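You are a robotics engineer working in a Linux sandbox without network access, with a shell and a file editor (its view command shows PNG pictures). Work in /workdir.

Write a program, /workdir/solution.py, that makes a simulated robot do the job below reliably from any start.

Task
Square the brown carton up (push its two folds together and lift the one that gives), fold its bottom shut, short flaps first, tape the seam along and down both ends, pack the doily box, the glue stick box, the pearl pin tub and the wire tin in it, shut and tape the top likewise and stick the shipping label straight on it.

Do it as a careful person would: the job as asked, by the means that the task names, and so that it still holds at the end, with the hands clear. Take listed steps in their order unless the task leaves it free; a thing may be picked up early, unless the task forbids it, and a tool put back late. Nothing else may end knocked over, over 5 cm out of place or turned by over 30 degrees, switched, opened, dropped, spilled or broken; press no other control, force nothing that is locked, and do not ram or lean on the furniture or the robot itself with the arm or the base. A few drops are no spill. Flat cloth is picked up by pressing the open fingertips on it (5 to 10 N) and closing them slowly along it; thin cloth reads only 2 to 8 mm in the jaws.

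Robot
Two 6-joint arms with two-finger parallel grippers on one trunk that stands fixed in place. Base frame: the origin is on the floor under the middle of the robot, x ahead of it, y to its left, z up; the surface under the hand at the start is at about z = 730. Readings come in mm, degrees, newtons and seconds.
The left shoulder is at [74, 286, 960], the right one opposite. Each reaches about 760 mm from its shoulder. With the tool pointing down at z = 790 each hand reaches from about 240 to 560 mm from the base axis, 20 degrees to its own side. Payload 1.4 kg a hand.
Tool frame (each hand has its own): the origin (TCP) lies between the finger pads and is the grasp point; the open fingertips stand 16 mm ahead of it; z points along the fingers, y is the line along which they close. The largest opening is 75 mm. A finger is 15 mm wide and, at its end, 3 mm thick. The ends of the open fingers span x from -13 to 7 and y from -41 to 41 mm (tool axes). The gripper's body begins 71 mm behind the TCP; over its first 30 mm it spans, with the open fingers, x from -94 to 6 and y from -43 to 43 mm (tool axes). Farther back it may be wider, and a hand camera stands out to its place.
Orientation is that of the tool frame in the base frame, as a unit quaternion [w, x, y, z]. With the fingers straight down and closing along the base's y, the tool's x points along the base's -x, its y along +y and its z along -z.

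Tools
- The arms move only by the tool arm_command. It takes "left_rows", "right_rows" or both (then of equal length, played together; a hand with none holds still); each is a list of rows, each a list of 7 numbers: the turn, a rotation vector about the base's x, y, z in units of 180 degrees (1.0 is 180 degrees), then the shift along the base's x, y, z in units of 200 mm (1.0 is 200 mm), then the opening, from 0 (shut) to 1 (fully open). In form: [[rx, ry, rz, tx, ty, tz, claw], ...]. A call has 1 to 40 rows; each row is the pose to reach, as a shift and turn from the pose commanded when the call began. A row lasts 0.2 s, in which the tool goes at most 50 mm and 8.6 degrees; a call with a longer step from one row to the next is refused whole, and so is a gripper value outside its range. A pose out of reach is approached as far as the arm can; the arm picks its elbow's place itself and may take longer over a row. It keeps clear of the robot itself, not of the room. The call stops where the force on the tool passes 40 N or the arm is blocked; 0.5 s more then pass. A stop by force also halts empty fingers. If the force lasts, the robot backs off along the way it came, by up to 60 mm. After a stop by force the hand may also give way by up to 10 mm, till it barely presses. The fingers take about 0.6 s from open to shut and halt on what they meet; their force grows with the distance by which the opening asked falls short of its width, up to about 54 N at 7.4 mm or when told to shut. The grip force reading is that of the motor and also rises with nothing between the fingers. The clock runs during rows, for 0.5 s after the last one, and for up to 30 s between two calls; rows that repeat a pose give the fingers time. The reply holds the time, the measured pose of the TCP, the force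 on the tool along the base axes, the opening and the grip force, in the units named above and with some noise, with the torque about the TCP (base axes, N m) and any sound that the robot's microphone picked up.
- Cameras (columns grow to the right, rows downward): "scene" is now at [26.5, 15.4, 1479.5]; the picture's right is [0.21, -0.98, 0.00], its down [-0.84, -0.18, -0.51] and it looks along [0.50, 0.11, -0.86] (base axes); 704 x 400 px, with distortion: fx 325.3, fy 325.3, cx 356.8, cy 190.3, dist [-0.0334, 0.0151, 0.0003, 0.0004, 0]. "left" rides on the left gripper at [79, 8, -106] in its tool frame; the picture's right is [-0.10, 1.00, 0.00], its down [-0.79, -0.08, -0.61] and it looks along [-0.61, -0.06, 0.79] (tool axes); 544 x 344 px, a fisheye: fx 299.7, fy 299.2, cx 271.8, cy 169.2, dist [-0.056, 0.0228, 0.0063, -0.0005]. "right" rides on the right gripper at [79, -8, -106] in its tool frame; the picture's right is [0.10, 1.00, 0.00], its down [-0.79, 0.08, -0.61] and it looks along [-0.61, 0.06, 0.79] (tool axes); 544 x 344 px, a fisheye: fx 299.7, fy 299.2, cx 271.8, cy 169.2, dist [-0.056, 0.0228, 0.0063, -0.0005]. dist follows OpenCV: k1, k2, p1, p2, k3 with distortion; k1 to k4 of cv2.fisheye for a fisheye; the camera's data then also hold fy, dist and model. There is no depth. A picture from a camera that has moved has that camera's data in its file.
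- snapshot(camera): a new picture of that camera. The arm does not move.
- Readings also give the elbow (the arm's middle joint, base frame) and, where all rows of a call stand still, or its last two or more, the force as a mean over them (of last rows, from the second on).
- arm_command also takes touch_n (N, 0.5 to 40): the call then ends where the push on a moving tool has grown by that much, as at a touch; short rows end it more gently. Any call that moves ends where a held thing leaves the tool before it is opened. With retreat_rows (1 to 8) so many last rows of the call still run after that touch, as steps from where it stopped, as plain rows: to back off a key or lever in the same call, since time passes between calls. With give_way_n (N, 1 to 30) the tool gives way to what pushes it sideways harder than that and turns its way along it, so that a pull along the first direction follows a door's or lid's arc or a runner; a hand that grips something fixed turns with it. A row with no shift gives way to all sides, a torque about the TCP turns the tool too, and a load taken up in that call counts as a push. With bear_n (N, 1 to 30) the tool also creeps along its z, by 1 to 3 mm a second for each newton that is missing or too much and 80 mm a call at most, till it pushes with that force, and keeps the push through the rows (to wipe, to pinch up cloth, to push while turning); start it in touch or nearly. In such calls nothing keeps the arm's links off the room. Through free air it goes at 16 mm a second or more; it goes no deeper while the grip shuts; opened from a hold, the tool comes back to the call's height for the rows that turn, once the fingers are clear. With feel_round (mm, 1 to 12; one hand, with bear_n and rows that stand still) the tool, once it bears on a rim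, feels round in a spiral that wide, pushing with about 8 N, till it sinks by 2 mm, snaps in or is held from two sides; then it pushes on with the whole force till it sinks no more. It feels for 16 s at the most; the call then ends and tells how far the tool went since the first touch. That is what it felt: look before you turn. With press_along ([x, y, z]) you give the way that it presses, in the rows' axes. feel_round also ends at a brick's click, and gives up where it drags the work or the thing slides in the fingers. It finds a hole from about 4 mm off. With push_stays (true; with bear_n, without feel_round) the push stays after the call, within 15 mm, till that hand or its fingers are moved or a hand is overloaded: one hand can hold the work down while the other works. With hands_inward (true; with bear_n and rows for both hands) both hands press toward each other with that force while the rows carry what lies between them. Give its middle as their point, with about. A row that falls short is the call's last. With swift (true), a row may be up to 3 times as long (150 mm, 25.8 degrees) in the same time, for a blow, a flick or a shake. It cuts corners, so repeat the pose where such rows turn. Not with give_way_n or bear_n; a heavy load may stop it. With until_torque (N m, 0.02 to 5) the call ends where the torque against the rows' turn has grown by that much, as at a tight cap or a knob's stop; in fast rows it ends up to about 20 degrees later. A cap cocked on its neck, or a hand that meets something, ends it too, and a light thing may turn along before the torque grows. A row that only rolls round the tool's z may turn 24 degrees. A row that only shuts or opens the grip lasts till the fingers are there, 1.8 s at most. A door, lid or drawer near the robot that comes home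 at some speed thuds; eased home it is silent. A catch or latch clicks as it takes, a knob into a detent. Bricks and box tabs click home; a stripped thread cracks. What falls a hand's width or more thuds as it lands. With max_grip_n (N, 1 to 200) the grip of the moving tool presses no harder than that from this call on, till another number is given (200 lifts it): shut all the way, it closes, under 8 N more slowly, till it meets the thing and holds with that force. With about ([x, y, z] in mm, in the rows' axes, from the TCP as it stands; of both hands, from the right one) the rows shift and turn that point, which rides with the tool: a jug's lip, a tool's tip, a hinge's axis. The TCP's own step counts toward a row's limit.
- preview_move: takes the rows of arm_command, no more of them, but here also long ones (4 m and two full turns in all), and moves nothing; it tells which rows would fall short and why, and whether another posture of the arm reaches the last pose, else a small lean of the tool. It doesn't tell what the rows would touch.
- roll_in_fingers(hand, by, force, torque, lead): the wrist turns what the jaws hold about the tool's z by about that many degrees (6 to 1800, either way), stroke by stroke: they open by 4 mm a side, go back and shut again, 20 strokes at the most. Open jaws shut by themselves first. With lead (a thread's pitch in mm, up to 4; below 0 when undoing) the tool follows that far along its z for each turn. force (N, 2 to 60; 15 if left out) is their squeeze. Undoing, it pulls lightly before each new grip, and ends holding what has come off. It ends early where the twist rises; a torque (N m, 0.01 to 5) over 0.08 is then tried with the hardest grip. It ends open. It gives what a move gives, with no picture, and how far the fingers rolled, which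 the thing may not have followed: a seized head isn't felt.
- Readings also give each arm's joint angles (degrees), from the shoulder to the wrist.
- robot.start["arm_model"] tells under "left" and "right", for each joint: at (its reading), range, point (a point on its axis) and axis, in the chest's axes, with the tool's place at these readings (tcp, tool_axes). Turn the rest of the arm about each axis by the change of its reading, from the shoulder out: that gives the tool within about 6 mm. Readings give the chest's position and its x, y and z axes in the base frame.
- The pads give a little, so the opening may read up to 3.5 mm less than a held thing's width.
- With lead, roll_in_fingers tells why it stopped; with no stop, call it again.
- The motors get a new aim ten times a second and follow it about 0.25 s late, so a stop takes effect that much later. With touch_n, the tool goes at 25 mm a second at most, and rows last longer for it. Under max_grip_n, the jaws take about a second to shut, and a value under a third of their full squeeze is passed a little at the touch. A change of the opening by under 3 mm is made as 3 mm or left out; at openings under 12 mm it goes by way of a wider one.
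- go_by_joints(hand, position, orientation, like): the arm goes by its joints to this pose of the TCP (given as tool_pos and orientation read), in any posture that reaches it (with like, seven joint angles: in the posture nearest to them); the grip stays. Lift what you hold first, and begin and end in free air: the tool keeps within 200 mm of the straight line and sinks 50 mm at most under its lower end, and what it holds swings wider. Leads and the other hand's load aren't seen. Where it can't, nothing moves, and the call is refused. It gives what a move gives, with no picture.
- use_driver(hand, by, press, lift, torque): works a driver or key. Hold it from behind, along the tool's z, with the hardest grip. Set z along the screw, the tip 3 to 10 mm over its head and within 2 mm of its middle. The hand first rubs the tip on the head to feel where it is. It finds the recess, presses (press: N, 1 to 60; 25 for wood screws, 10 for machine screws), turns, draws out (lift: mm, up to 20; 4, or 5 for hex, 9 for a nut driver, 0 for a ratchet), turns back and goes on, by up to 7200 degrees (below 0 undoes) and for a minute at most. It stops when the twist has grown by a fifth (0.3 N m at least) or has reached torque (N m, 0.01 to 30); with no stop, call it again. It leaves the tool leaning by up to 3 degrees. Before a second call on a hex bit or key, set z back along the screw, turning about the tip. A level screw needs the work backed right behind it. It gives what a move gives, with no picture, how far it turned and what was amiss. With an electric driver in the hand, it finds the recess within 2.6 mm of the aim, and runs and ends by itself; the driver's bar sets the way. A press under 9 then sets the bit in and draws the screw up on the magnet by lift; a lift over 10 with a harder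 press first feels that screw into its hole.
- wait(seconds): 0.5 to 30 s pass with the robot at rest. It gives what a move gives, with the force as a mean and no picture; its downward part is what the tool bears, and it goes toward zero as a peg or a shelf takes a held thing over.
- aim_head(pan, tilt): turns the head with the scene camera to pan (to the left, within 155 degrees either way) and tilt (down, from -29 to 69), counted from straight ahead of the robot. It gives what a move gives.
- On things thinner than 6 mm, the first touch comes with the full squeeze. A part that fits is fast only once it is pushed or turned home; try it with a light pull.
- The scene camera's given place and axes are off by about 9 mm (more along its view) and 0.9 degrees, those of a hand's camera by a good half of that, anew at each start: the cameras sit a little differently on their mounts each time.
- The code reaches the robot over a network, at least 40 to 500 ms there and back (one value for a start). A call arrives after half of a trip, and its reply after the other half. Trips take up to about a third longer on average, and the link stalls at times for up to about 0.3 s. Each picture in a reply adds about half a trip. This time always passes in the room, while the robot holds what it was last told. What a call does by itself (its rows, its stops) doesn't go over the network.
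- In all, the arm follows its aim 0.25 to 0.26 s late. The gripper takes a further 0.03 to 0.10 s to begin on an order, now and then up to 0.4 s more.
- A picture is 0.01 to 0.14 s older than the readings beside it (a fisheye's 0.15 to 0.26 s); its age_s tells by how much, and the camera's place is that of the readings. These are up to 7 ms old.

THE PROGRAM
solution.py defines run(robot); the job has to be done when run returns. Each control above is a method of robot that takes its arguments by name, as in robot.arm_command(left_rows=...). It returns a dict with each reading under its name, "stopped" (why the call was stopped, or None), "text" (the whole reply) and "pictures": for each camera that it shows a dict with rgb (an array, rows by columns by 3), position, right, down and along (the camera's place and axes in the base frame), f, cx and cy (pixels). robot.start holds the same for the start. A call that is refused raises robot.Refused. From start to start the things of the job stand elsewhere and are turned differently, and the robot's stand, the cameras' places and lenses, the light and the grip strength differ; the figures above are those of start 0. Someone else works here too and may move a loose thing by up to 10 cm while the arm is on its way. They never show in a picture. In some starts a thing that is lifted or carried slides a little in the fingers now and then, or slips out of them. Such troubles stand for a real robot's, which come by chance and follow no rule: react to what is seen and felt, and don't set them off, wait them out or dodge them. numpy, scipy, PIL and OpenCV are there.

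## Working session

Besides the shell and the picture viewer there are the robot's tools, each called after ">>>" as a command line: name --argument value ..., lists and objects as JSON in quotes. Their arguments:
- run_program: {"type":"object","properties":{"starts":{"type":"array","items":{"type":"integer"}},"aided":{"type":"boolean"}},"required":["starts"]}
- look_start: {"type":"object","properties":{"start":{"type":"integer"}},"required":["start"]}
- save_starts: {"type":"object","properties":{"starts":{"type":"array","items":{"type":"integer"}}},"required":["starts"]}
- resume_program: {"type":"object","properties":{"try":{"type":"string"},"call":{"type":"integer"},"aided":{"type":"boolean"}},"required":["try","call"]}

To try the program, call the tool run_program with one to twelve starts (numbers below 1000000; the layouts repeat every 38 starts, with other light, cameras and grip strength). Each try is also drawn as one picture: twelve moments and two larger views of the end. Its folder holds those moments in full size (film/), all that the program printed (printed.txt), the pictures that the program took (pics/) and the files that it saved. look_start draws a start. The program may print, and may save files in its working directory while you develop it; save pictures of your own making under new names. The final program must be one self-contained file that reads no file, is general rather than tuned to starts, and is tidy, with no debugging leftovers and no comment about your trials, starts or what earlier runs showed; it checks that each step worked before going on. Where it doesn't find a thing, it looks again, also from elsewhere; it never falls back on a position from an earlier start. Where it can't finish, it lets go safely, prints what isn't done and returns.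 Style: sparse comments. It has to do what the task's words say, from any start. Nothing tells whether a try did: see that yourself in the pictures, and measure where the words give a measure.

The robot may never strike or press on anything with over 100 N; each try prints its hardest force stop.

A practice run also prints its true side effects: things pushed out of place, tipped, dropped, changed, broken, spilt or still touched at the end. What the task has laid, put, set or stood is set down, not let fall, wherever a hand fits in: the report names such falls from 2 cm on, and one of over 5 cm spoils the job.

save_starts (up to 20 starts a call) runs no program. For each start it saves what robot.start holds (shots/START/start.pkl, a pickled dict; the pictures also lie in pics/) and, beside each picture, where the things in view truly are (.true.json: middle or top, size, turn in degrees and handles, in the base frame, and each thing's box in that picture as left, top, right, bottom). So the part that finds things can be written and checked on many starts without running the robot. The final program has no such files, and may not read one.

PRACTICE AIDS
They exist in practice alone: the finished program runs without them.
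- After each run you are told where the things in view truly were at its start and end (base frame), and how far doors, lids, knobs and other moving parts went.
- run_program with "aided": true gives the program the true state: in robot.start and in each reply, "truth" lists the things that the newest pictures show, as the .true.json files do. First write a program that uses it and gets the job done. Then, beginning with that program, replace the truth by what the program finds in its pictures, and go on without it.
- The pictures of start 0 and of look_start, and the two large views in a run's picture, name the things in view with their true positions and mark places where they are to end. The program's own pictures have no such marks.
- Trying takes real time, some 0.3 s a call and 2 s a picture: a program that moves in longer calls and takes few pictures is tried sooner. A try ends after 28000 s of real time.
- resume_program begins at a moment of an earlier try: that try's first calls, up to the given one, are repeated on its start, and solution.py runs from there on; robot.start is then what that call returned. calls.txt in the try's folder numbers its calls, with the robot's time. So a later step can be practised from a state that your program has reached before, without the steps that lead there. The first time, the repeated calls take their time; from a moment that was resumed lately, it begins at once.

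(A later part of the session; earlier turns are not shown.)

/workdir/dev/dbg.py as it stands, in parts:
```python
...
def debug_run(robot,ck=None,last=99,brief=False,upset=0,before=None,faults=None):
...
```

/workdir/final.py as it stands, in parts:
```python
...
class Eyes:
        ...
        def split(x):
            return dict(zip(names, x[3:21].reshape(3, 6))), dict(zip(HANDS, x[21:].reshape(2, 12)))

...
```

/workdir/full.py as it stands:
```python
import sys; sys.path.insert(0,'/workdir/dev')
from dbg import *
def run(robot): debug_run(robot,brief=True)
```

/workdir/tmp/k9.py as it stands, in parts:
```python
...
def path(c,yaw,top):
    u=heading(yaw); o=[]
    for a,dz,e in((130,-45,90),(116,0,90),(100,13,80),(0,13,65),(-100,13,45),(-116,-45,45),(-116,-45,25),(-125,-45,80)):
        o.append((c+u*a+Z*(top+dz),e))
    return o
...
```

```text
truly, at the start (base frame, mm): brown carton middle [352.0, -16.0, 732.0], turned -63.0 degrees; doily box middle [326.0, 185.0, 746.0], turned 142.0 degrees; brown carton inside top [317.0, -34.0, 803.0], turned -63.0 degrees; glue stick box middle [262.0, 298.0, 741.0], turned -101.0 degrees; pearl pin tub middle [581.0, -236.0, 747.0], turned 35.0 degrees; wire tin middle [682.0, -313.0, 743.0], turned -10.0 degrees; shipping label middle [494.0, 233.0, 805.0], turned -94.0 degrees; brown carton left wall middle [339.0, 10.0, 738.0], turned to 2.0 degrees (shut 90.0, open 0.0); brown carton left top flap middle [408.0, 46.0, 738.0], turned to 0.0 degrees (shut 90.0, open 0.0); brown carton left bottom flap middle [270.0, -25.0, 738.0], turned to 0.0 degrees (shut 90.0, open 0.0); brown carton front top flap middle [425.0, 21.0, 732.0], turned to 0.0 degrees (shut 90.0, open 0.0); brown carton front bottom flap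 middle [280.0, -54.0, 732.0], turned to 0.0 degrees (shut 90.0, open 0.0); teal tape gun middle [485.0, -448.0, 759.0], turned 21.0 degrees; label feeder middle [520.0, 232.0, 767.0], turned -94.0 degrees; brown carton right bottom flap middle [361.0, -203.0, 734.0], turned to -0.0 degrees (shut 90.0, open 0.0); brown carton back bottom flap middle [344.0, -178.0, 741.0], turned to 0.0 degrees (shut 90.0, open 0.0)
truly, at the end (base frame, mm): shipping label middle [403.0, -55.0, 826.0], turned -139.0 degrees; doily ruffle middle [249.0, 539.0, 769.0], turned 31.0 degrees; doily ruffle middle [167.0, 523.0, 769.0], turned -16.0 degrees; ribbon bow middle [355.0, 559.0, 762.0], turned 101.0 degrees; doily ruffle middle [233.0, 623.0, 769.0], turned -110.0 degrees; pick board middle [241.0, 581.0, 743.0], turned -79.0 degrees; doily ruffle middle [151.0, 607.0, 769.0], turned -157.0 degrees; doily ruffle middle [316.0, 639.0, 769.0], turned -63.0 degrees; teal tape gun middle [484.0, -445.0, 759.0], turned 21.0 degrees; label feeder middle [520.0, 232.0, 767.0], turned -94.0 degrees; brown carton back wall middle [368.0, -100.0, 777.0], turned to 92.7 degrees (shut 90.0, open 0.0); brown carton back top flap middle [395.0, -77.0, 823.0], turned to 90.1 degrees (shut 90.0, open 0.0); brown carton right top flap middle [462.0, -103.0, 819.0], turned to 90.6 degrees (shut 90.0, open 0.0); brown carton right wall middle [486.0, -129.0, 777.0], turned to 87.3 degrees (shut 90.0, open 0.0)
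truly, parts that move: brown carton left wall turns from 90 (shut) to 0 (open) degrees: 2 at the start, 2 to 135 on the way, 87.3 at the end; brown carton left top flap turns from 90 (shut) to 0 (open) degrees: 0 at the start, -5.1 to 97.7 on the way, 89.8 at the end; brown carton left bottom flap turns from 90 (shut) to 0 (open) degrees: 0 at the start, -5 to 98.7 on the way, 89.7 at the end; brown carton front top flap turns from 90 (shut) to 0 (open) degrees: 0 at the start, -2.1 to 90.4 on the way, 90.2 at the end; brown carton front bottom flap turns from 90 (shut) to 0 (open) degrees: 0 at the start, 0 to 90.4 on the way, 90 at the end; brown carton right bottom flap turns from 90 (shut) to 0 (open) degrees: -0 at the start, -0 to 158.5 on the way, 89.7 at the end; brown carton back bottom flap turns from 90 (shut) to 0 (open) degrees: 0 at the start, -1.3 to 90.3 on the way, 90 at the end; brown carton back top flap turns from 90 (shut) to 0 (open) degrees: 0 at the start, -1.6 to 90.4 on the way, 90.1 at the end
The carton is packed, taped and labelled.

start 5027: the program ran to its end; ended at 988 s after 576 calls; force stops 0; side effects: none; picture: runs/141_start5027/film.png
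truly, at the start (base frame, mm): brown carton middle [304.0, 9.0, 732.0], turned -79.0 degrees; doily box middle [423.0, 225.0, 746.0], turned -44.0 degrees; brown carton inside top [265.0, 1.0, 803.0], turned -79.0 degrees; glue stick box middle [331.0, 340.0, 741.0], turned 8.0 degrees; pearl pin tub middle [543.0, -206.0, 747.0], turned 149.0 degrees; wire tin middle [677.0, -305.0, 743.0], turned -165.0 degrees; shipping label middle [479.0, 343.0, 805.0], turned -90.0 degrees; doily ruffle middle [214.0, 574.0, 769.0], turned 31.0 degrees; teal tape gun middle [436.0, -415.0, 759.0], turned 21.0 degrees; doily ruffle middle [132.0, 558.0, 769.0], turned -16.0 degrees; ribbon bow middle [320.0, 595.0, 762.0], turned 101.0 degrees; doily ruffle middle [198.0, 659.0, 769.0], turned -110.0 degrees; doily ruffle middle [280.0, 675.0, 769.0], turned -63.0 degrees; pick board middle [206.0, 617.0, 743.0], turned -79.0 degrees; doily ruffle middle [115.0, 643.0, 769.0], turned -157.0 degrees; label feeder middle [505.0, 343.0, 767.0], turned -90.0 degrees
truly, at the end (base frame, mm): brown carton middle [471.0, -3.0, 777.0], turned -48.0 degrees; shipping label middle [402.0, -62.0, 825.0], turned -141.0 degrees; doily ruffle middle [214.0, 574.0, 769.0], turned 31.0 degrees; ribbon bow middle [320.0, 595.0, 762.0], turned 101.0 degrees; doily ruffle middle [132.0, 558.0, 769.0], turned -16.0 degrees; teal tape gun middle [435.0, -416.0, 759.0], turned 22.0 degrees; doily ruffle middle [198.0, 659.0, 769.0], turned -110.0 degrees; pick board middle [206.0, 617.0, 743.0], turned -79.0 degrees; doily ruffle middle [280.0, 675.0, 769.0], turned -63.0 degrees; label feeder middle [505.0, 344.0, 767.0], turned -90.0 degrees; brown carton back wall middle [368.0, -104.0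, 777.0], turned to 92.7 degrees (shut 90.0, open 0.0); brown carton back top flap middle [394.0, -80.0, 823.0], turned to 90.1 degrees (shut 90.0, open 0.0); brown carton right top flap middle [462.0, -104.0, 819.0], turned to 89.8 degrees (shut 90.0, open 0.0); brown carton right wall middle [487.0, -129.0, 777.0], turned to 87.3 degrees (shut 90.0, open 0.0)
truly, parts that move: brown carton left top flap turns from 90 (shut) to 0 (open) degrees: 0 at the start, -5.1 to 98.3 on the way, 89.8 at the end; brown carton left wall turns from 90 (shut) to 0 (open) degrees: 2 at the start, 2 to 135 on the way, 87.3 at the end; brown carton front top flap turns from 90 (shut) to 0 (open) degrees: 0 at the start, -4.1 to 90.3 on the way, 90.2 at the end; brown carton left bottom flap turns from 90 (shut) to 0 (open) degrees: 0 at the start, -4.7 to 98.5 on the way, 89.7 at the end; brown carton front bottom flap turns from 90 (shut) to 0 (open) degrees: 0 at the start, -0.5 to 90.4 on the way, 90 at the end; brown carton back top flap turns from 90 (shut) to 0 (open) degrees: 0 at the start, -2.4 to 90.3 on the way, 90.1 at the end; brown carton back wall turns from 90 (shut) to 0 (open) degrees: 178 at the start, 45 to 178 on the way, 92.7 at the end; brown carton back bottom flap turns from 90 (shut) to 0 (open) degrees: 0 at the start, -1.3 to 90.3 on the way, 90 at the end
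The carton is packed, taped and labelled.

start 5028: the program ran to its end; ended at 972 s after 553 calls; force stops 0; side effects: none; picture: runs/141_start5028/film.png
truly, at the start (base frame, mm): brown carton middle [352.0, -94.0, 732.0], turned -71.0 degrees; doily box middle [457.0, 192.0, 746.0], turned 98.0 degrees; brown carton inside top [315.0, -108.0, 803.0], turned -71.0 degrees; glue stick box middle [370.0, 343.0, 741.0], turned -96.0 degrees; pearl pin tub middle [611.0, -205.0, 747.0], turned -66.0 degrees; wire tin middle [634.0, -303.0, 743.0], turned -72.0 degrees; shipping label middle [537.0, 329.0, 805.0], turned -108.0 degrees; doily ruffle middle [214.0, 574.0, 769.0], turned 31.0 degrees; ribbon bow middle [320.0, 595.0, 762.0], turned 101.0 degrees; doily ruffle middle [132.0, 558.0, 769.0], turned -16.0 degrees; teal tape gun middle [435.0, -413.0, 759.0], turned 18.0 degrees; doily ruffle middle [198.0, 659.0, 769.0], turned -110.0 degrees; pick board middle [206.0, 617.0, 743.0], turned -79.0 degrees; doily ruffle middle [280.0, 675.0, 769.0], turned -63.0 degrees; doily ruffle middle [115.0, 643.0, 769.0], turned -157.0 degrees; brown carton right bottom flap middle [335.0, -280.0, 734.0], turned to -0.0 degrees (shut 90.0, open 0.0)
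truly, at the end (base frame, mm): brown carton middle [477.0, -12.0, 777.0], turned -51.0 degrees; shipping label middle [405.0, -70.0, 825.0], turned -144.0 degrees; doily ruffle middle [214.0, 574.0, 769.0], turned 31.0 degrees; ribbon bow middle [320.0, 595.0, 762.0], turned 101.0 degrees; doily ruffle middle [132.0, 558.0, 769.0], turned -16.0 degrees; teal tape gun middle [437.0, -414.0, 759.0], turned 17.0 degrees; doily ruffle middle [198.0, 659.0, 769.0], turned -110.0 degrees; pick board middle [206.0, 617.0, 743.0], turned -79.0 degrees; doily ruffle middle [280.0, 675.0, 769.0], turned -63.0 degrees; label feeder middle [562.0, 321.0, 767.0], turned -108.0 degrees; brown carton back wall middle [370.0, -107.0, 777.0], turned to 92.7 degrees (shut 90.0, open 0.0); brown carton back top flap middle [398.0, -84.0, 823.0], turned to 90.1 degrees (shut 90.0, open 0.0); brown carton right top flap middle [464.0, -112.0, 819.0], turned to 89.8 degrees (shut 90.0, open 0.0); brown carton right wall middle [488.0, -138.0, 777.0], turned to 87.3 degrees (shut 90.0, open 0.0)
truly, parts that move: brown carton right bottom flap turns from 90 (shut) to 0 (open) degrees: -0 at the start, -0 to 158.8 on the way, 89.7 at the end; brown carton back bottom flap turns from 90 (shut) to 0 (open) degrees: 0 at the start, -1.4 to 90.3 on the way, 90 at the end; brown carton left top flap turns from 90 (shut) to 0 (open) degrees: 0 at the start, -5.1 to 96.7 on the way, 89.8 at the end; brown carton left wall turns from 90 (shut) to 0 (open) degrees: 2 at the start, 2 to 135 on the way, 87.3 at the end; brown carton front top flap turns from 90 (shut) to 0 (open) degrees: 0 at the start, -1.3 to 90.3 on the way, 90.2 at the end; brown carton left bottom flap turns from 90 (shut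) to 0 (open) degrees: 0 at the start, -5.1 to 96.5 on the way, 89.7 at the end; brown carton front bottom flap turns from 90 (shut) to 0 (open) degrees: 0 at the start, 0 to 90.4 on the way, 90 at the end; brown carton back top flap turns from 90 (shut) to 0 (open) degrees: 0 at the start, -0.7 to 90.3 on the way, 90.1 at the end
The carton is packed, taped and labelled.
```

```bash
cd /workdir; cp full.py solution.py
```

```text
(no output)
```

>>> run_program --starts '[5022]' --aided true

```text
start 5022: the program ran to its end; ended at 1081 s after 581 calls; force stops 0; side effects: none; picture: runs/142_start5022/film.png
truly, at the start (base frame, mm): brown carton middle [428.0, -118.0, 732.0], turned -79.0 degrees; doily box middle [341.0, 159.0, 746.0], turned 22.0 degrees; brown carton inside top [389.0, -125.0, 803.0], turned -79.0 degrees; glue stick box middle [407.0, 292.0, 741.0], turned -25.0 degrees; pearl pin tub middle [703.0, -320.0, 747.0], turned -118.0 degrees; wire tin middle [748.0, -397.0, 743.0], turned -61.0 degrees; shipping label middle [580.0, 295.0, 805.0], turned -113.0 degrees; doily ruffle middle [285.0, 504.0, 769.0], turned 31.0 degrees; ribbon bow middle [390.0, 524.0, 762.0], turned 101.0 degrees; doily ruffle middle [351.0, 604.0, 769.0], turned -63.0 degrees; doily ruffle middle [268.0, 588.0, 769.0], turned -110.0 degrees; doily ruffle middle [202.0, 488.0, 769.0], turned -16.0 degrees; pick board middle [277.0, 546.0, 743.0], turned -79.0 degrees; doily ruffle middle [186.0, 572.0, 769.0], turned -157.0 degrees; brown carton back bottom flap middle [375.0, -271.0, 741.0], turned to 0.0 degrees (shut 90.0, open 0.0); brown carton front bottom flap middle [348.0, -134.0, 732.0], turned to 0.0 degrees (shut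 90.0, open 0.0)
truly, at the end (base frame, mm): brown carton middle [472.0, -11.0, 777.0], turned -51.0 degrees; shipping label middle [403.0, -67.0, 826.0], turned -142.0 degrees; doily ruffle middle [285.0, 504.0, 769.0], turned 31.0 degrees; doily ruffle middle [202.0, 488.0, 769.0], turned -16.0 degrees; ribbon bow middle [390.0, 524.0, 762.0], turned 101.0 degrees; doily ruffle middle [268.0, 588.0, 769.0], turned -110.0 degrees; doily ruffle middle [186.0, 572.0, 769.0], turned -157.0 degrees; pick board middle [277.0, 546.0, 743.0], turned -79.0 degrees; doily ruffle middle [351.0, 604.0, 769.0], turned -63.0 degrees; teal tape gun middle [495.0, -485.0, 759.0], turned 16.0 degrees; brown carton back wall middle [364.0, -106.0, 777.0], turned to 92.7 degrees (shut 90.0, open 0.0); label feeder middle [604.0, 285.0, 767.0], turned -113.0 degrees; brown carton back top flap middle [392.0, -84.0, 823.0], turned to 90.2 degrees (shut 90.0, open 0.0); brown carton right top flap middle [459.0, -111.0, 819.0], turned to 89.9 degrees (shut 90.0, open 0.0); brown carton right wall middle [482.0, -137.0, 777.0], turned to 87.3 degrees (shut 90.0, open 0.0); brown carton left wall middle [354.0, 21.0, 777.0], turned to 87.3 degrees (shut 90.0, open 0.0)
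truly, parts that move: brown carton back bottom flap turns from 90 (shut) to 0 (open) degrees: 0 at the start, -1.5 to 90.3 on the way, 90 at the end; brown carton front bottom flap turns from 90 (shut) to 0 (open) degrees: 0 at the start, -1.5 to 90.4 on the way, 90 at the end; brown carton left wall turns from 90 (shut) to 0 (open) degrees: 2 at the start, 2 to 135 on the way, 87.3 at the end; brown carton left top flap turns from 90 (shut) to 0 (open) degrees: 0 at the start, -5.5 to 97.3 on the way, 89.9 at the end; brown carton left bottom flap turns from 90 (shut) to 0 (open) degrees: 0 at the start, -5.6 to 97.6 on the way, 89.7 at the end; brown carton front top flap turns from 90 (shut) to 0 (open) degrees: 0 at the start, -2.6 to 90.3 on the way, 90.2 at the end; brown carton back wall turns from 90 (shut) to 0 (open) degrees: 178 at the start, 45 to 178 on the way, 92.7 at the end; brown carton back top flap turns from 90 (shut) to 0 (open) degrees: 0 at the start, -1 to 90.3 on the way, 90.2 at the end
  #215 tape:173<tape_seam:191  R [ 481.2 -498.5  842.9] F[-0.1  0.2 -1. ] o0.0  stopped in row 1 (right hand): the held thing left the tool; the commanded pose is now the measured one 
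!! #215 Upset stopped in row 1 (right hand): the held thing left the tool; the commanded pose is now the measured one tape:173<tape_seam:191
@300 taped [1.0, 1.0, 1.0] 0.3s
  #334 HEARD thud stow:184<pack:241
  #334 stow:184<pack:241  L [397.9 293.7 930.3] F[-0.8  0.5 -1.3] o30.3  stopped in row 6 (left hand): the held thing left the tool; the commanded pose is now the measured one 
!! #334 Upset stopped in row 6 (left hand): the held thing left the tool; the commanded pose is now the measured one stow:184<pack:241
@529 taped [1.0, 1.0, 1.0] 0.4s
  ~ label -2.7263107299804688 1.0139658356417358
== done call 581 t1080 c[472, -11, 777] y-51 t90 bbf=90 btf=90 fbf=90 ftf=90 lbf=90 ltf=90 lw=87 rbf=90 rtf=90 | doily -20,-6,23 y7 t0 | glue 1,55,18 y6 t0 | pearl 1,1,56 y-22 t0 | wire -54,-5,52 y44 t0 | shipping -3,-17,96 y89 t0
```

```bash
cd /workdir/runs/141_start5022; ls; ls pics | grep png | tr '\n' ' ' | cut -c1-2000; echo; sed -n '128,230p' calls.txt | cut -c1-110 | grep -v "wait\|go_by"
```

```text
calls.txt
film
film.png
pics
printed.txt
solution.py
000_left.png 000_right.png 000_scene.png 006_scene.png 007_scene.png 009_scene.png 011_scene.png 013_scene.png 016_left.png 020_left.png 023_left.png 027_left.png 030_left.png 034_left.png 038_left.png 041_left.png 047_right.png 051_right.png 055_right.png 058_right.png 062_right.png 065_right.png 069_right.png 073_right.png 076_scene.png 077_scene.png 078_scene.png 079_scene.png 080_scene.png 083_left.png 099_scene.png 108_scene.png 109_scene.png 111_scene.png 129_scene.png 130_scene.png 132_scene.png 144_scene.png 145_scene.png 147_scene.png 186_scene.png 187_scene.png 188_scene.png 189_scene.png 192_right.png 204_scene.png 207_right.png 214_scene.png 215_scene.png 216_scene.png 219_right.png 229_scene.png 230_scene.png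 231_scene.png 234_right.png 245_scene.png 246_scene.png 247_scene.png 248_scene.png 251_right.png 262_scene.png 263_scene.png 264_scene.png 265_scene.png 268_right.png 281_scene.png 282_scene.png 283_scene.png 284_scene.png 287_right.png 293_scene.png 335_scene.png 336_scene.png 339_left.png 344_right.png 347_scene.png 349_scene.png 358_scene.png 360_scene.png 370_scene.png 371_scene.png 372_scene.png 375_left.png 381_scene.png 388_left.png 391_scene.png 392_scene.png 395_left.png 406_scene.png 407_scene.png 410_left.png 416_scene.png 423_left.png 426_scene.png 427_scene.png 428_scene.png 

128 197.9 s arm_command
129 200.2 s arm_command
130 201.3 s arm_command
131 203.2 s arm_command
132 204.9 s arm_command
134 210.4 s arm_command
135 214.5 s arm_command
136 216.1 s arm_command
137 217.4 s arm_command
138 218.5 s arm_command
139 222.2 s arm_command
140 224.5 s arm_command
141 225.5 s arm_command
142 227.4 s arm_command
143 228.7 s arm_command
144 230.1 s arm_command
145 231.9 s arm_command
146 233.6 s arm_command
147 236.1 s arm_command
148 237.3 s arm_command
149 239.4 s arm_command
150 240.2 s arm_command
151 243.8 s arm_command
152 246.5 s arm_command
153 247.8 s arm_command
154 249.3 s arm_command
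156 255.6 s arm_command
157 258.3 s arm_command
160 260.2 s snapshot
161 260.6 s snapshot
162 262.4 s snapshot
163 262.8 s snapshot
164 267.4 s arm_command
166 268.8 s snapshot
167 271.6 s arm_command
168 274.7 s arm_command
169 275.8 s arm_command
170 277.1 s arm_command
171 279.7 s arm_command
172 281.4 s arm_command
173 282.7 s arm_command
174 284.2 s arm_command
175 287.1 s arm_command
177 288.3 s snapshot
178 292.9 s arm_command
180 294.3 s snapshot
182 297.6 s arm_command
183 299.4 s arm_command
184 303.1 s arm_command
186 304.1 s snapshot
187 305.9 s snapshot
188 306.4 s snapshot
189 311.1 s arm_command
191 312.4 s snapshot
192 314.3 s arm_command
193 317.1 s arm_command
194 318.3 s arm_command
196 321.6 s arm_command
197 323.3 s arm_command
198 327.2 s arm_command
200 328.3 s snapshot
201 330.1 s snapshot
202 330.5 s snapshot
203 335.0 s arm_command
205 336.4 s snapshot
206 339.2 s arm_command
207 340.1 s arm_command
208 345.7 s arm_command
209 346.8 s arm_command
211 350.1 s arm_command
212 351.8 s arm_command
213 355.7 s arm_command
215 356.8 s snapshot
216 358.6 s snapshot
217 359.0 s snapshot
218 359.6 s snapshot
219 362.2 s arm_command
221 363.6 s snapshot
222 366.8 s arm_command
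223 368.1 s arm_command
224 369.8 s arm_command
225 370.4 s arm_command
227 373.6 s arm_command
228 375.3 s arm_command
229 377.8 s arm_command
```

```bash
cd /workdir/runs/141_start5022/pics; python3 - <<'E'
import cv2,numpy as np
ims=[]
for n in '189_scene 192_right 204_scene 207_right 215_scene 219_right 230_scene 234_right 246_scene 251_right 263_scene 268_right'.split():
    a=cv2.imread(n+'.png')
    a=a[60:260,330:646] if 'scene' in n else cv2.resize(a[::-1,::-1],(316,200))
    a=np.ascontiguousarray(a); cv2.putText(a,n,(3,14),0,0.5,(0,0,255),1); ims.append(a)
cv2.imwrite('/workdir/tmp/a.png',np.vstack([np.hstack(ims[i:i+4]) for i in (0,4,8)]))
E
```

```text
(no output)
```

View /workdir/tmp/a.png

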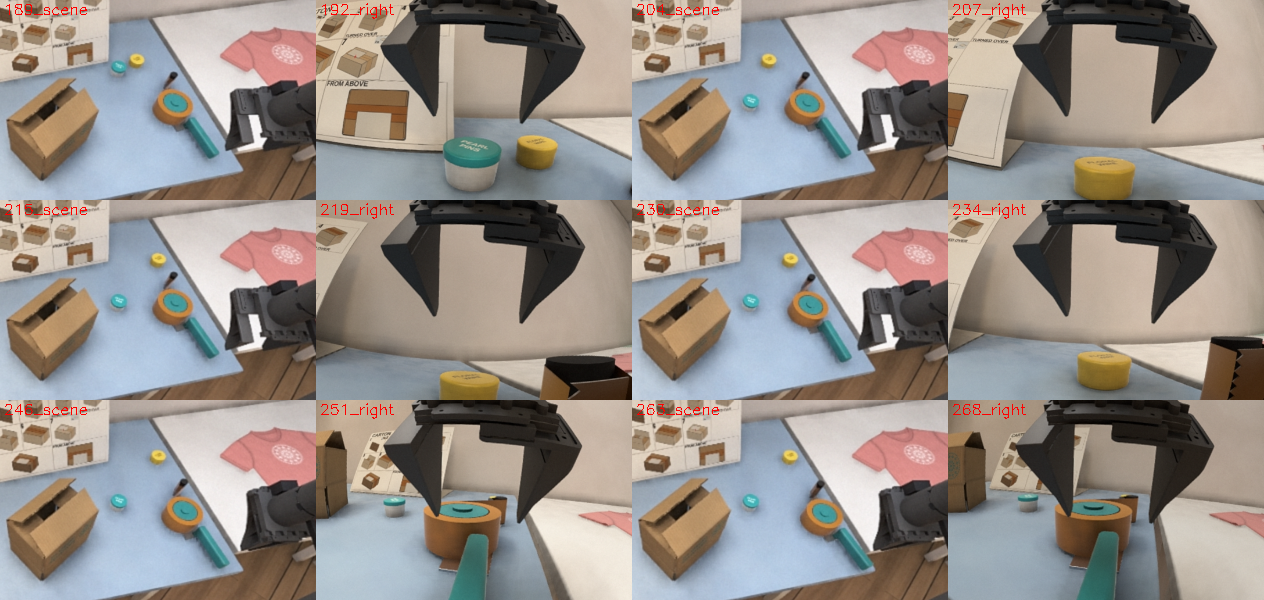

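```bash
cd /workdir; sed -n '181,187p' runs/141_start5022/calls.txt; cat > solution.py <<'E'
import sys; sys.path.insert(0,'/workdir/dev')
from dbg import *
def run(robot): debug_run(robot,'142_5022/4',last=4)
E
cat dev/lg.sh
```

```text
181 296.6 s wait
182 297.6 s arm_command
183 299.4 s arm_command
184 303.1 s arm_command
185 304.0 s go_by_joints
186 304.1 s snapshot
187 305.9 s snapshot
#!/bin/bash
# lg.sh RUN_START from to [pattern] : log lines between call numbers
d=$(ls -d /workdir/runs/${1/_/_start}); awk -v a=$2 -v b=$3 '{ if (match($0,/[#@][0-9]+/)) n=substr($0,RSTART+1,RLENGTH-1)+0; if (n>=a && n<=b) print }' $d/log.txt | grep -E "${4:-.}" | cut -c1-${W:-200}
```

>>> resume_program --try "141_start5022" --call 185 --aided true

```text
start 5022: the program ran to its end; ended at 387 s after 47 calls; force stops 0; side effects: none; picture: runs/143_start5022/film.png
truly, at the start (base frame, mm): brown carton middle [428.0, -118.0, 732.0], turned -79.0 degrees; doily box middle [341.0, 159.0, 746.0], turned 22.0 degrees; brown carton inside top [389.0, -125.0, 803.0], turned -79.0 degrees; glue stick box middle [407.0, 292.0, 741.0], turned -25.0 degrees; pearl pin tub middle [703.0, -320.0, 747.0], turned -118.0 degrees; wire tin middle [748.0, -397.0, 743.0], turned -61.0 degrees; shipping label middle [580.0, 295.0, 805.0], turned -113.0 degrees; doily ruffle middle [285.0, 504.0, 769.0], turned 31.0 degrees; ribbon bow middle [390.0, 524.0, 762.0], turned 101.0 degrees; doily ruffle middle [351.0, 604.0, 769.0], turned -63.0 degrees; doily ruffle middle [268.0, 588.0, 769.0], turned -110.0 degrees; doily ruffle middle [202.0, 488.0, 769.0], turned -16.0 degrees; pick board middle [277.0, 546.0, 743.0], turned -79.0 degrees; doily ruffle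 middle [186.0, 572.0, 769.0], turned -157.0 degrees; brown carton back bottom flap middle [375.0, -271.0, 741.0], turned to 0.0 degrees (shut 90.0, open 0.0); brown carton front bottom flap middle [348.0, -134.0, 732.0], turned to 0.0 degrees (shut 90.0, open 0.0)
truly, at the end (base frame, mm): brown carton middle [358.0, -112.0, 846.0], turned -46.0 degrees; doily box middle [302.0, 234.0, 746.0], turned -14.0 degrees; brown carton inside top [409.0, -63.0, 886.0], turned -46.0 degrees; glue stick box middle [407.0, 292.0, 741.0], turned -25.0 degrees; pearl pin tub middle [553.0, -295.0, 747.0], turned -115.0 degrees; wire tin middle [768.0, -480.0, 743.0], turned -57.0 degrees; shipping label middle [580.0, 295.0, 805.0], turned -113.0 degrees; doily ruffle middle [285.0, 504.0, 769.0], turned 31.0 degrees; doily ruffle middle [202.0, 488.0, 769.0], turned -16.0 degrees; ribbon bow middle [390.0, 524.0, 762.0], turned 101.0 degrees; doily ruffle middle [268.0, 588.0, 769.0], turned -110.0 degrees; doily ruffle middle [186.0, 572.0, 769.0], turned -157.0 degrees; pick board middle [277.0, 546.0, 743.0], turned -79.0 degrees; doily ruffle middle [351.0, 604.0, 769.0], turned -63.0 degrees; teal tape gun middle [481.0, -464.0, 759.0], turned 55.0 degrees; brown carton front bottom flap middle [378.0, -93.0, 914.0], turned to 52.5 degrees (shut 90.0, open 0.0)
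truly, parts that move: brown carton back bottom flap turns from 90 (shut) to 0 (open) degrees: 0 at the start, -1.3 to 90.3 on the way, 50.1 at the end; brown carton front bottom flap turns from 90 (shut) to 0 (open) degrees: 0 at the start, 0 to 90.5 on the way, 52.5 at the end; brown carton left wall turns from 90 (shut) to 0 (open) degrees: 2 at the start, 2 to 135 on the way, 87.3 at the end; brown carton left top flap turns from 90 (shut) to 0 (open) degrees: 0 at the start, 0 to 0 on the way, 0 at the end; brown carton left bottom flap turns from 90 (shut) to 0 (open) degrees: 0 at the start, -5.3 to 96.1 on the way, 88.7 at the end; brown carton front top flap turns from 90 (shut) to 0 (open) degrees: 0 at the start, 0 to 2.6 on the way, 2 at the end; brown carton back wall turns from 90 (shut) to 0 (open) degrees: 178 at the start, 45 to 178 on the way, 92.7 at the end; brown carton back top flap turns from 90 (shut) to 0 (open) degrees: 0 at the start, -0.7 to 1.4 on the way, 0.3 at the end
== 4 getting the tape gun ready call 160 t0 | c[358, -112, 846] y-46 t90 bbf=50 fbf=52 ftf=2 lbf=89 lw=87 rbf=90
!! #169 Upset the hand met something over the wire tin pick:71<take:62
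!! #183 Upset the wire tin isn't in the fingers pick:75<take:62
== 5 taping the bottom call 207 t387 | c[358, -112, 846] y-46 t90 bbf=50 fbf=52 ftf=2 lbf=89 lw=87 rbf=90
```

```bash
cd /workdir/dev; W=220 ./lg.sh 143_5022 150 200 | head -120
```

```text
@161 locate tape gun worth 0.84 [ 505.8 -479.    16. ] err [8.8 3. ] 0.0 0.3s
@161 locate upturned tape gun worth 0.07 [ 524.6 -346.6  110. ] err [ 27.6 135.4] -86.0 0.1s
@161 parking ((array([ 487.9, -455.9,  730. ]), 56), (array([-60., -17.,   1.]), array([[-0.8,  0. ,  0.6],
       [ 0. ,  1. ,  0. ],
       [-0.6,  0. , -0.8]]))) 1.8s
@162 locate doily box worth 0.96 [302.2 239.9 165.9] err [0.2 5.9] -0.1 0.1s
@162 locate glue stick box worth 0.88 [404.6 299.5 -24.4] err [-2.4  7.5] 0.6 0.1s
@162 locate pearl pin tub worth 0.88 [ 557.1 -289.7    0. ] err [4.1 5.3] 0.0 0.0s
@162 locate wire tin worth 0.81 [ 759.8 -471.3    0. ] err [7.8 5.7] 0.0 0.0s
@163 locate wire tin worth 0.81 [ 759.7 -471.3    0. ] err [7.7 5.7] 0.0 0.0s
  #164 take:59<relocate:146  R [ 751.4 -474.   801.9] F[-0.1  0.6  0.7] o74.5   
  #165 view:37<confirm:128 {'seconds': 0.5} L [ 284.8  405.1 1004.7] F[ 0.4 -0.6 -0.3] o11.9 R [ 753.6 -474.1  804.5] F[ 5.  -0.9  5.4] o74.5   
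@166 confirm wire tin  err [5.9 5.8] 0.0
  #167 pick:68<take:62 {'touch_n': 12} R [ 760.4 -475.8  814.7] F[ 3.1 -0.2  1.2] o74.5  stopped in row 5 (right hand): touch [line] 
  #168 pick:68<take:62 {'touch_n': 12} R [ 748.7 -473.9  761.1] F[-1.4  0.7  1.2] o74.5   
  #169 pick:69<take:62 {'touch_n': 12} R [ 748.9 -473.7  761.9] F[2.5 0.1 3. ] o74.5  stopped in row 2 (right hand): touch [line] 
!! #169 Upset the hand met something over the wire tin pick:71<take:62
  #170 withdraw:26<attempt:18 {'seconds': 1.5} L [ 284.8  405.1 1004.7] F[ 0.5  0.3 -0.9] o11.9 R [ 748.7 -473.5  762.2] F[0.  1.3 0.7] o74.5   
  #171 withdraw:37<attempt:18 {'max_grip_n': 200} L [ 285.5  404.1 1004.6] F[-1.2 -0.6 -0.8] o24.1 R [ 749.5 -474.8  766.4] F[-1.   1.   5.8] o74.5   
  #172 withdraw:38<attempt:18  L [ 285.6  404.1 1004.6] F[-0.2  0.4 -1.1] o24.1 R [ 729.6 -469.7  807.7] F[ 3.5 -1.4 -1.6] o74.5   
  #173 withdraw:40<attempt:18  R [ 272.3 -437.1  999.7] F[-0.1  1.2  0.6] o74.5   
@175 locate tape gun worth 0.84 [ 489.9 -487.8   11.4] err [6.9 4.2] 0.4 0.4s
@175 locate upturned tape gun worth 0.11 [ 529.7 -232.7  -32.5] err [ 46.7 259.3] -43.5 0.1s
@175 parking ((array([ 487.9, -455.9,  730. ]), 56), (array([-60., -17.,   1.]), array([[-0.8,  0. ,  0.6],
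       [ 0. ,  1. ,  0. ],
       [-0.6,  0. , -0.8]]))) 1.6s
@176 locate doily box worth 0.96 [302.4 239.9 165.1] err [0.4 5.9] -0.9 0.1s
@176 locate glue stick box worth 0.89 [406.  299.4 -23.9] err [-1.   7.4] 1.1 0.1s
@176 locate pearl pin tub worth 0.87 [ 557.1 -289.3    0. ] err [4.1 5.7] 0.0 0.0s
@176 locate wire tin worth 0.81 [ 759.8 -471.2    0. ] err [7.8 5.8] 0.0 0.0s
@177 locate wire tin worth 0.81 [ 759.7 -471.3    0. ] err [7.7 5.7] 0.0 0.0s
  #178 take:59<relocate:146  R [ 742.5 -472.2  793.3] F[0.5 0.2 0.6] o74.5   
  #179 view:37<confirm:128 {'seconds': 0.5} L [ 285.7  404.1 1004.7] F[-0.4  0.2 -0.2] o24.1 R [ 741.4 -472.2  790.5] F[1.2 0.9 0. ] o74.5   
@180 confirm wire tin  err [9.6 5.5] 0.0
  #181 pick:68<take:62 {'touch_n': 12} R [ 742.6 -470.7  747.5] F[ 1.9 -0.1  0.5] o74.5   
  #182 pick:72<take:62 {'max_grip_n': 7} R [ 743.8 -470.2  747.7] F[-4.6  1.4  1.6] o0.0   
  #183 pick:73<take:62 {'max_grip_n': 18} R [ 743.8 -470.2  747.8] F[-3.1  0.  -0.6] o0.0   
!! #183 Upset the wire tin isn't in the fingers pick:75<take:62
  #184 withdraw:26<attempt:18 {'seconds': 1.5} L [ 285.7  404.1 1004.7] F[-0.1  0.3  0.4] o24.1 R [ 743.9 -470.2  747.9] F[-2.3  1.   1.3] o0.0   
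  #185 withdraw:37<attempt:18 {'max_grip_n': 200} L [ 286.6  402.4 1004.8] F[-0.3  0.3 -0.3] o36.0 R [ 745.3 -470.6  751.8] F[-5.4  1.3  2.4] o11.9   
  #186 withdraw:38<attempt:18  L [ 286.6  402.3 1004.8] F[-0.7  0.3 -0.2] o36.0 R [ 726.  -465.1  791.9] F[-4.5  1.3  1. ] o11.9   
  #187 withdraw:40<attempt:18  R [ 267.6 -435.8  996.8] F[ 2.  -1.6  1.1] o11.9   
@189 locate tape gun worth 0.85 [ 475.3 -498.4   13.8] err [7.3 3.6] 0.8 0.3s
@189 locate upturned tape gun worth 0.11 [ 528.6 -233.7  -35. ] err [ 60.6 268.3] -48.0 0.1s
@189 parking ((array([ 487.9, -455.9,  730. ]), 56), (array([-60., -17.,   1.]), array([[-0.8,  0. ,  0.6],
       [ 0. ,  1. ,  0. ],
       [-0.6,  0. , -0.8]]))) 1.7s
@190 locate doily box worth 0.96 [302.4 239.9 166.6] err [0.4 5.9] 0.6 0.1s
@190 locate glue stick box worth 0.89 [404.7 299.6 -24.8] err [-2.3  7.6] 0.2 0.1s
@190 locate pearl pin tub worth 0.88 [ 557.3 -289.7    0. ] err [4.3 5.3] 0.0 0.0s
@190 locate wire tin worth 0.82 [ 777.7 -475.1    0. ] err [9.7 4.9] 0.0 0.0s
@191 locate wire tin worth 0.81 [ 777.  -474.9    0. ] err [9.  5.1] 0.0 0.0s
@192 locate wire tin worth 0.81 [ 777.  -474.9    0. ] err [9.  5.1] 0.0 0.0s
  #193 take_gun:81<park:168  R [ 420.5 -526.4  809.5] F[-0.1  0.   0.4] o69.7   
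  #194 view:37<confirm:128 {'seconds': 0.5} L [ 286.6  402.3 1004.8] F[-0.2  1.   0.1] o36.0 R [ 420.4 -526.4  809.5] F[-0.5 -0.8  1.3] o69.7   
@195 confirm tape gun  err [6.4 3.2] 0.8
  #196 take_gun:84<park:168 {'touch_n': 15} R [ 418.6 -525.2  754.1] F[-0.6  0.5  0.4] o56.8   
  #197 take_gun:88<park:168 {'max_grip_n': 200} R [ 418.8 -525.6  753.1] F[-0.7  0.4  0.7] o21.8   
  #198 take_gun:95<park:168  R [ 420.8 -524.6  826.9] F[-0.2  0.2 -5.6] o21.8   
  #199 carry_gun:111<park:169  R [ 467.1 -509.2  832.1] F[-2.5  2.9 -4.7] o21.8   
  #200 lay_gun:135<park:170  R [ 468.9 -510.8  785.6] F[ 0.3 -0.2 -3.4] o21.8   
```

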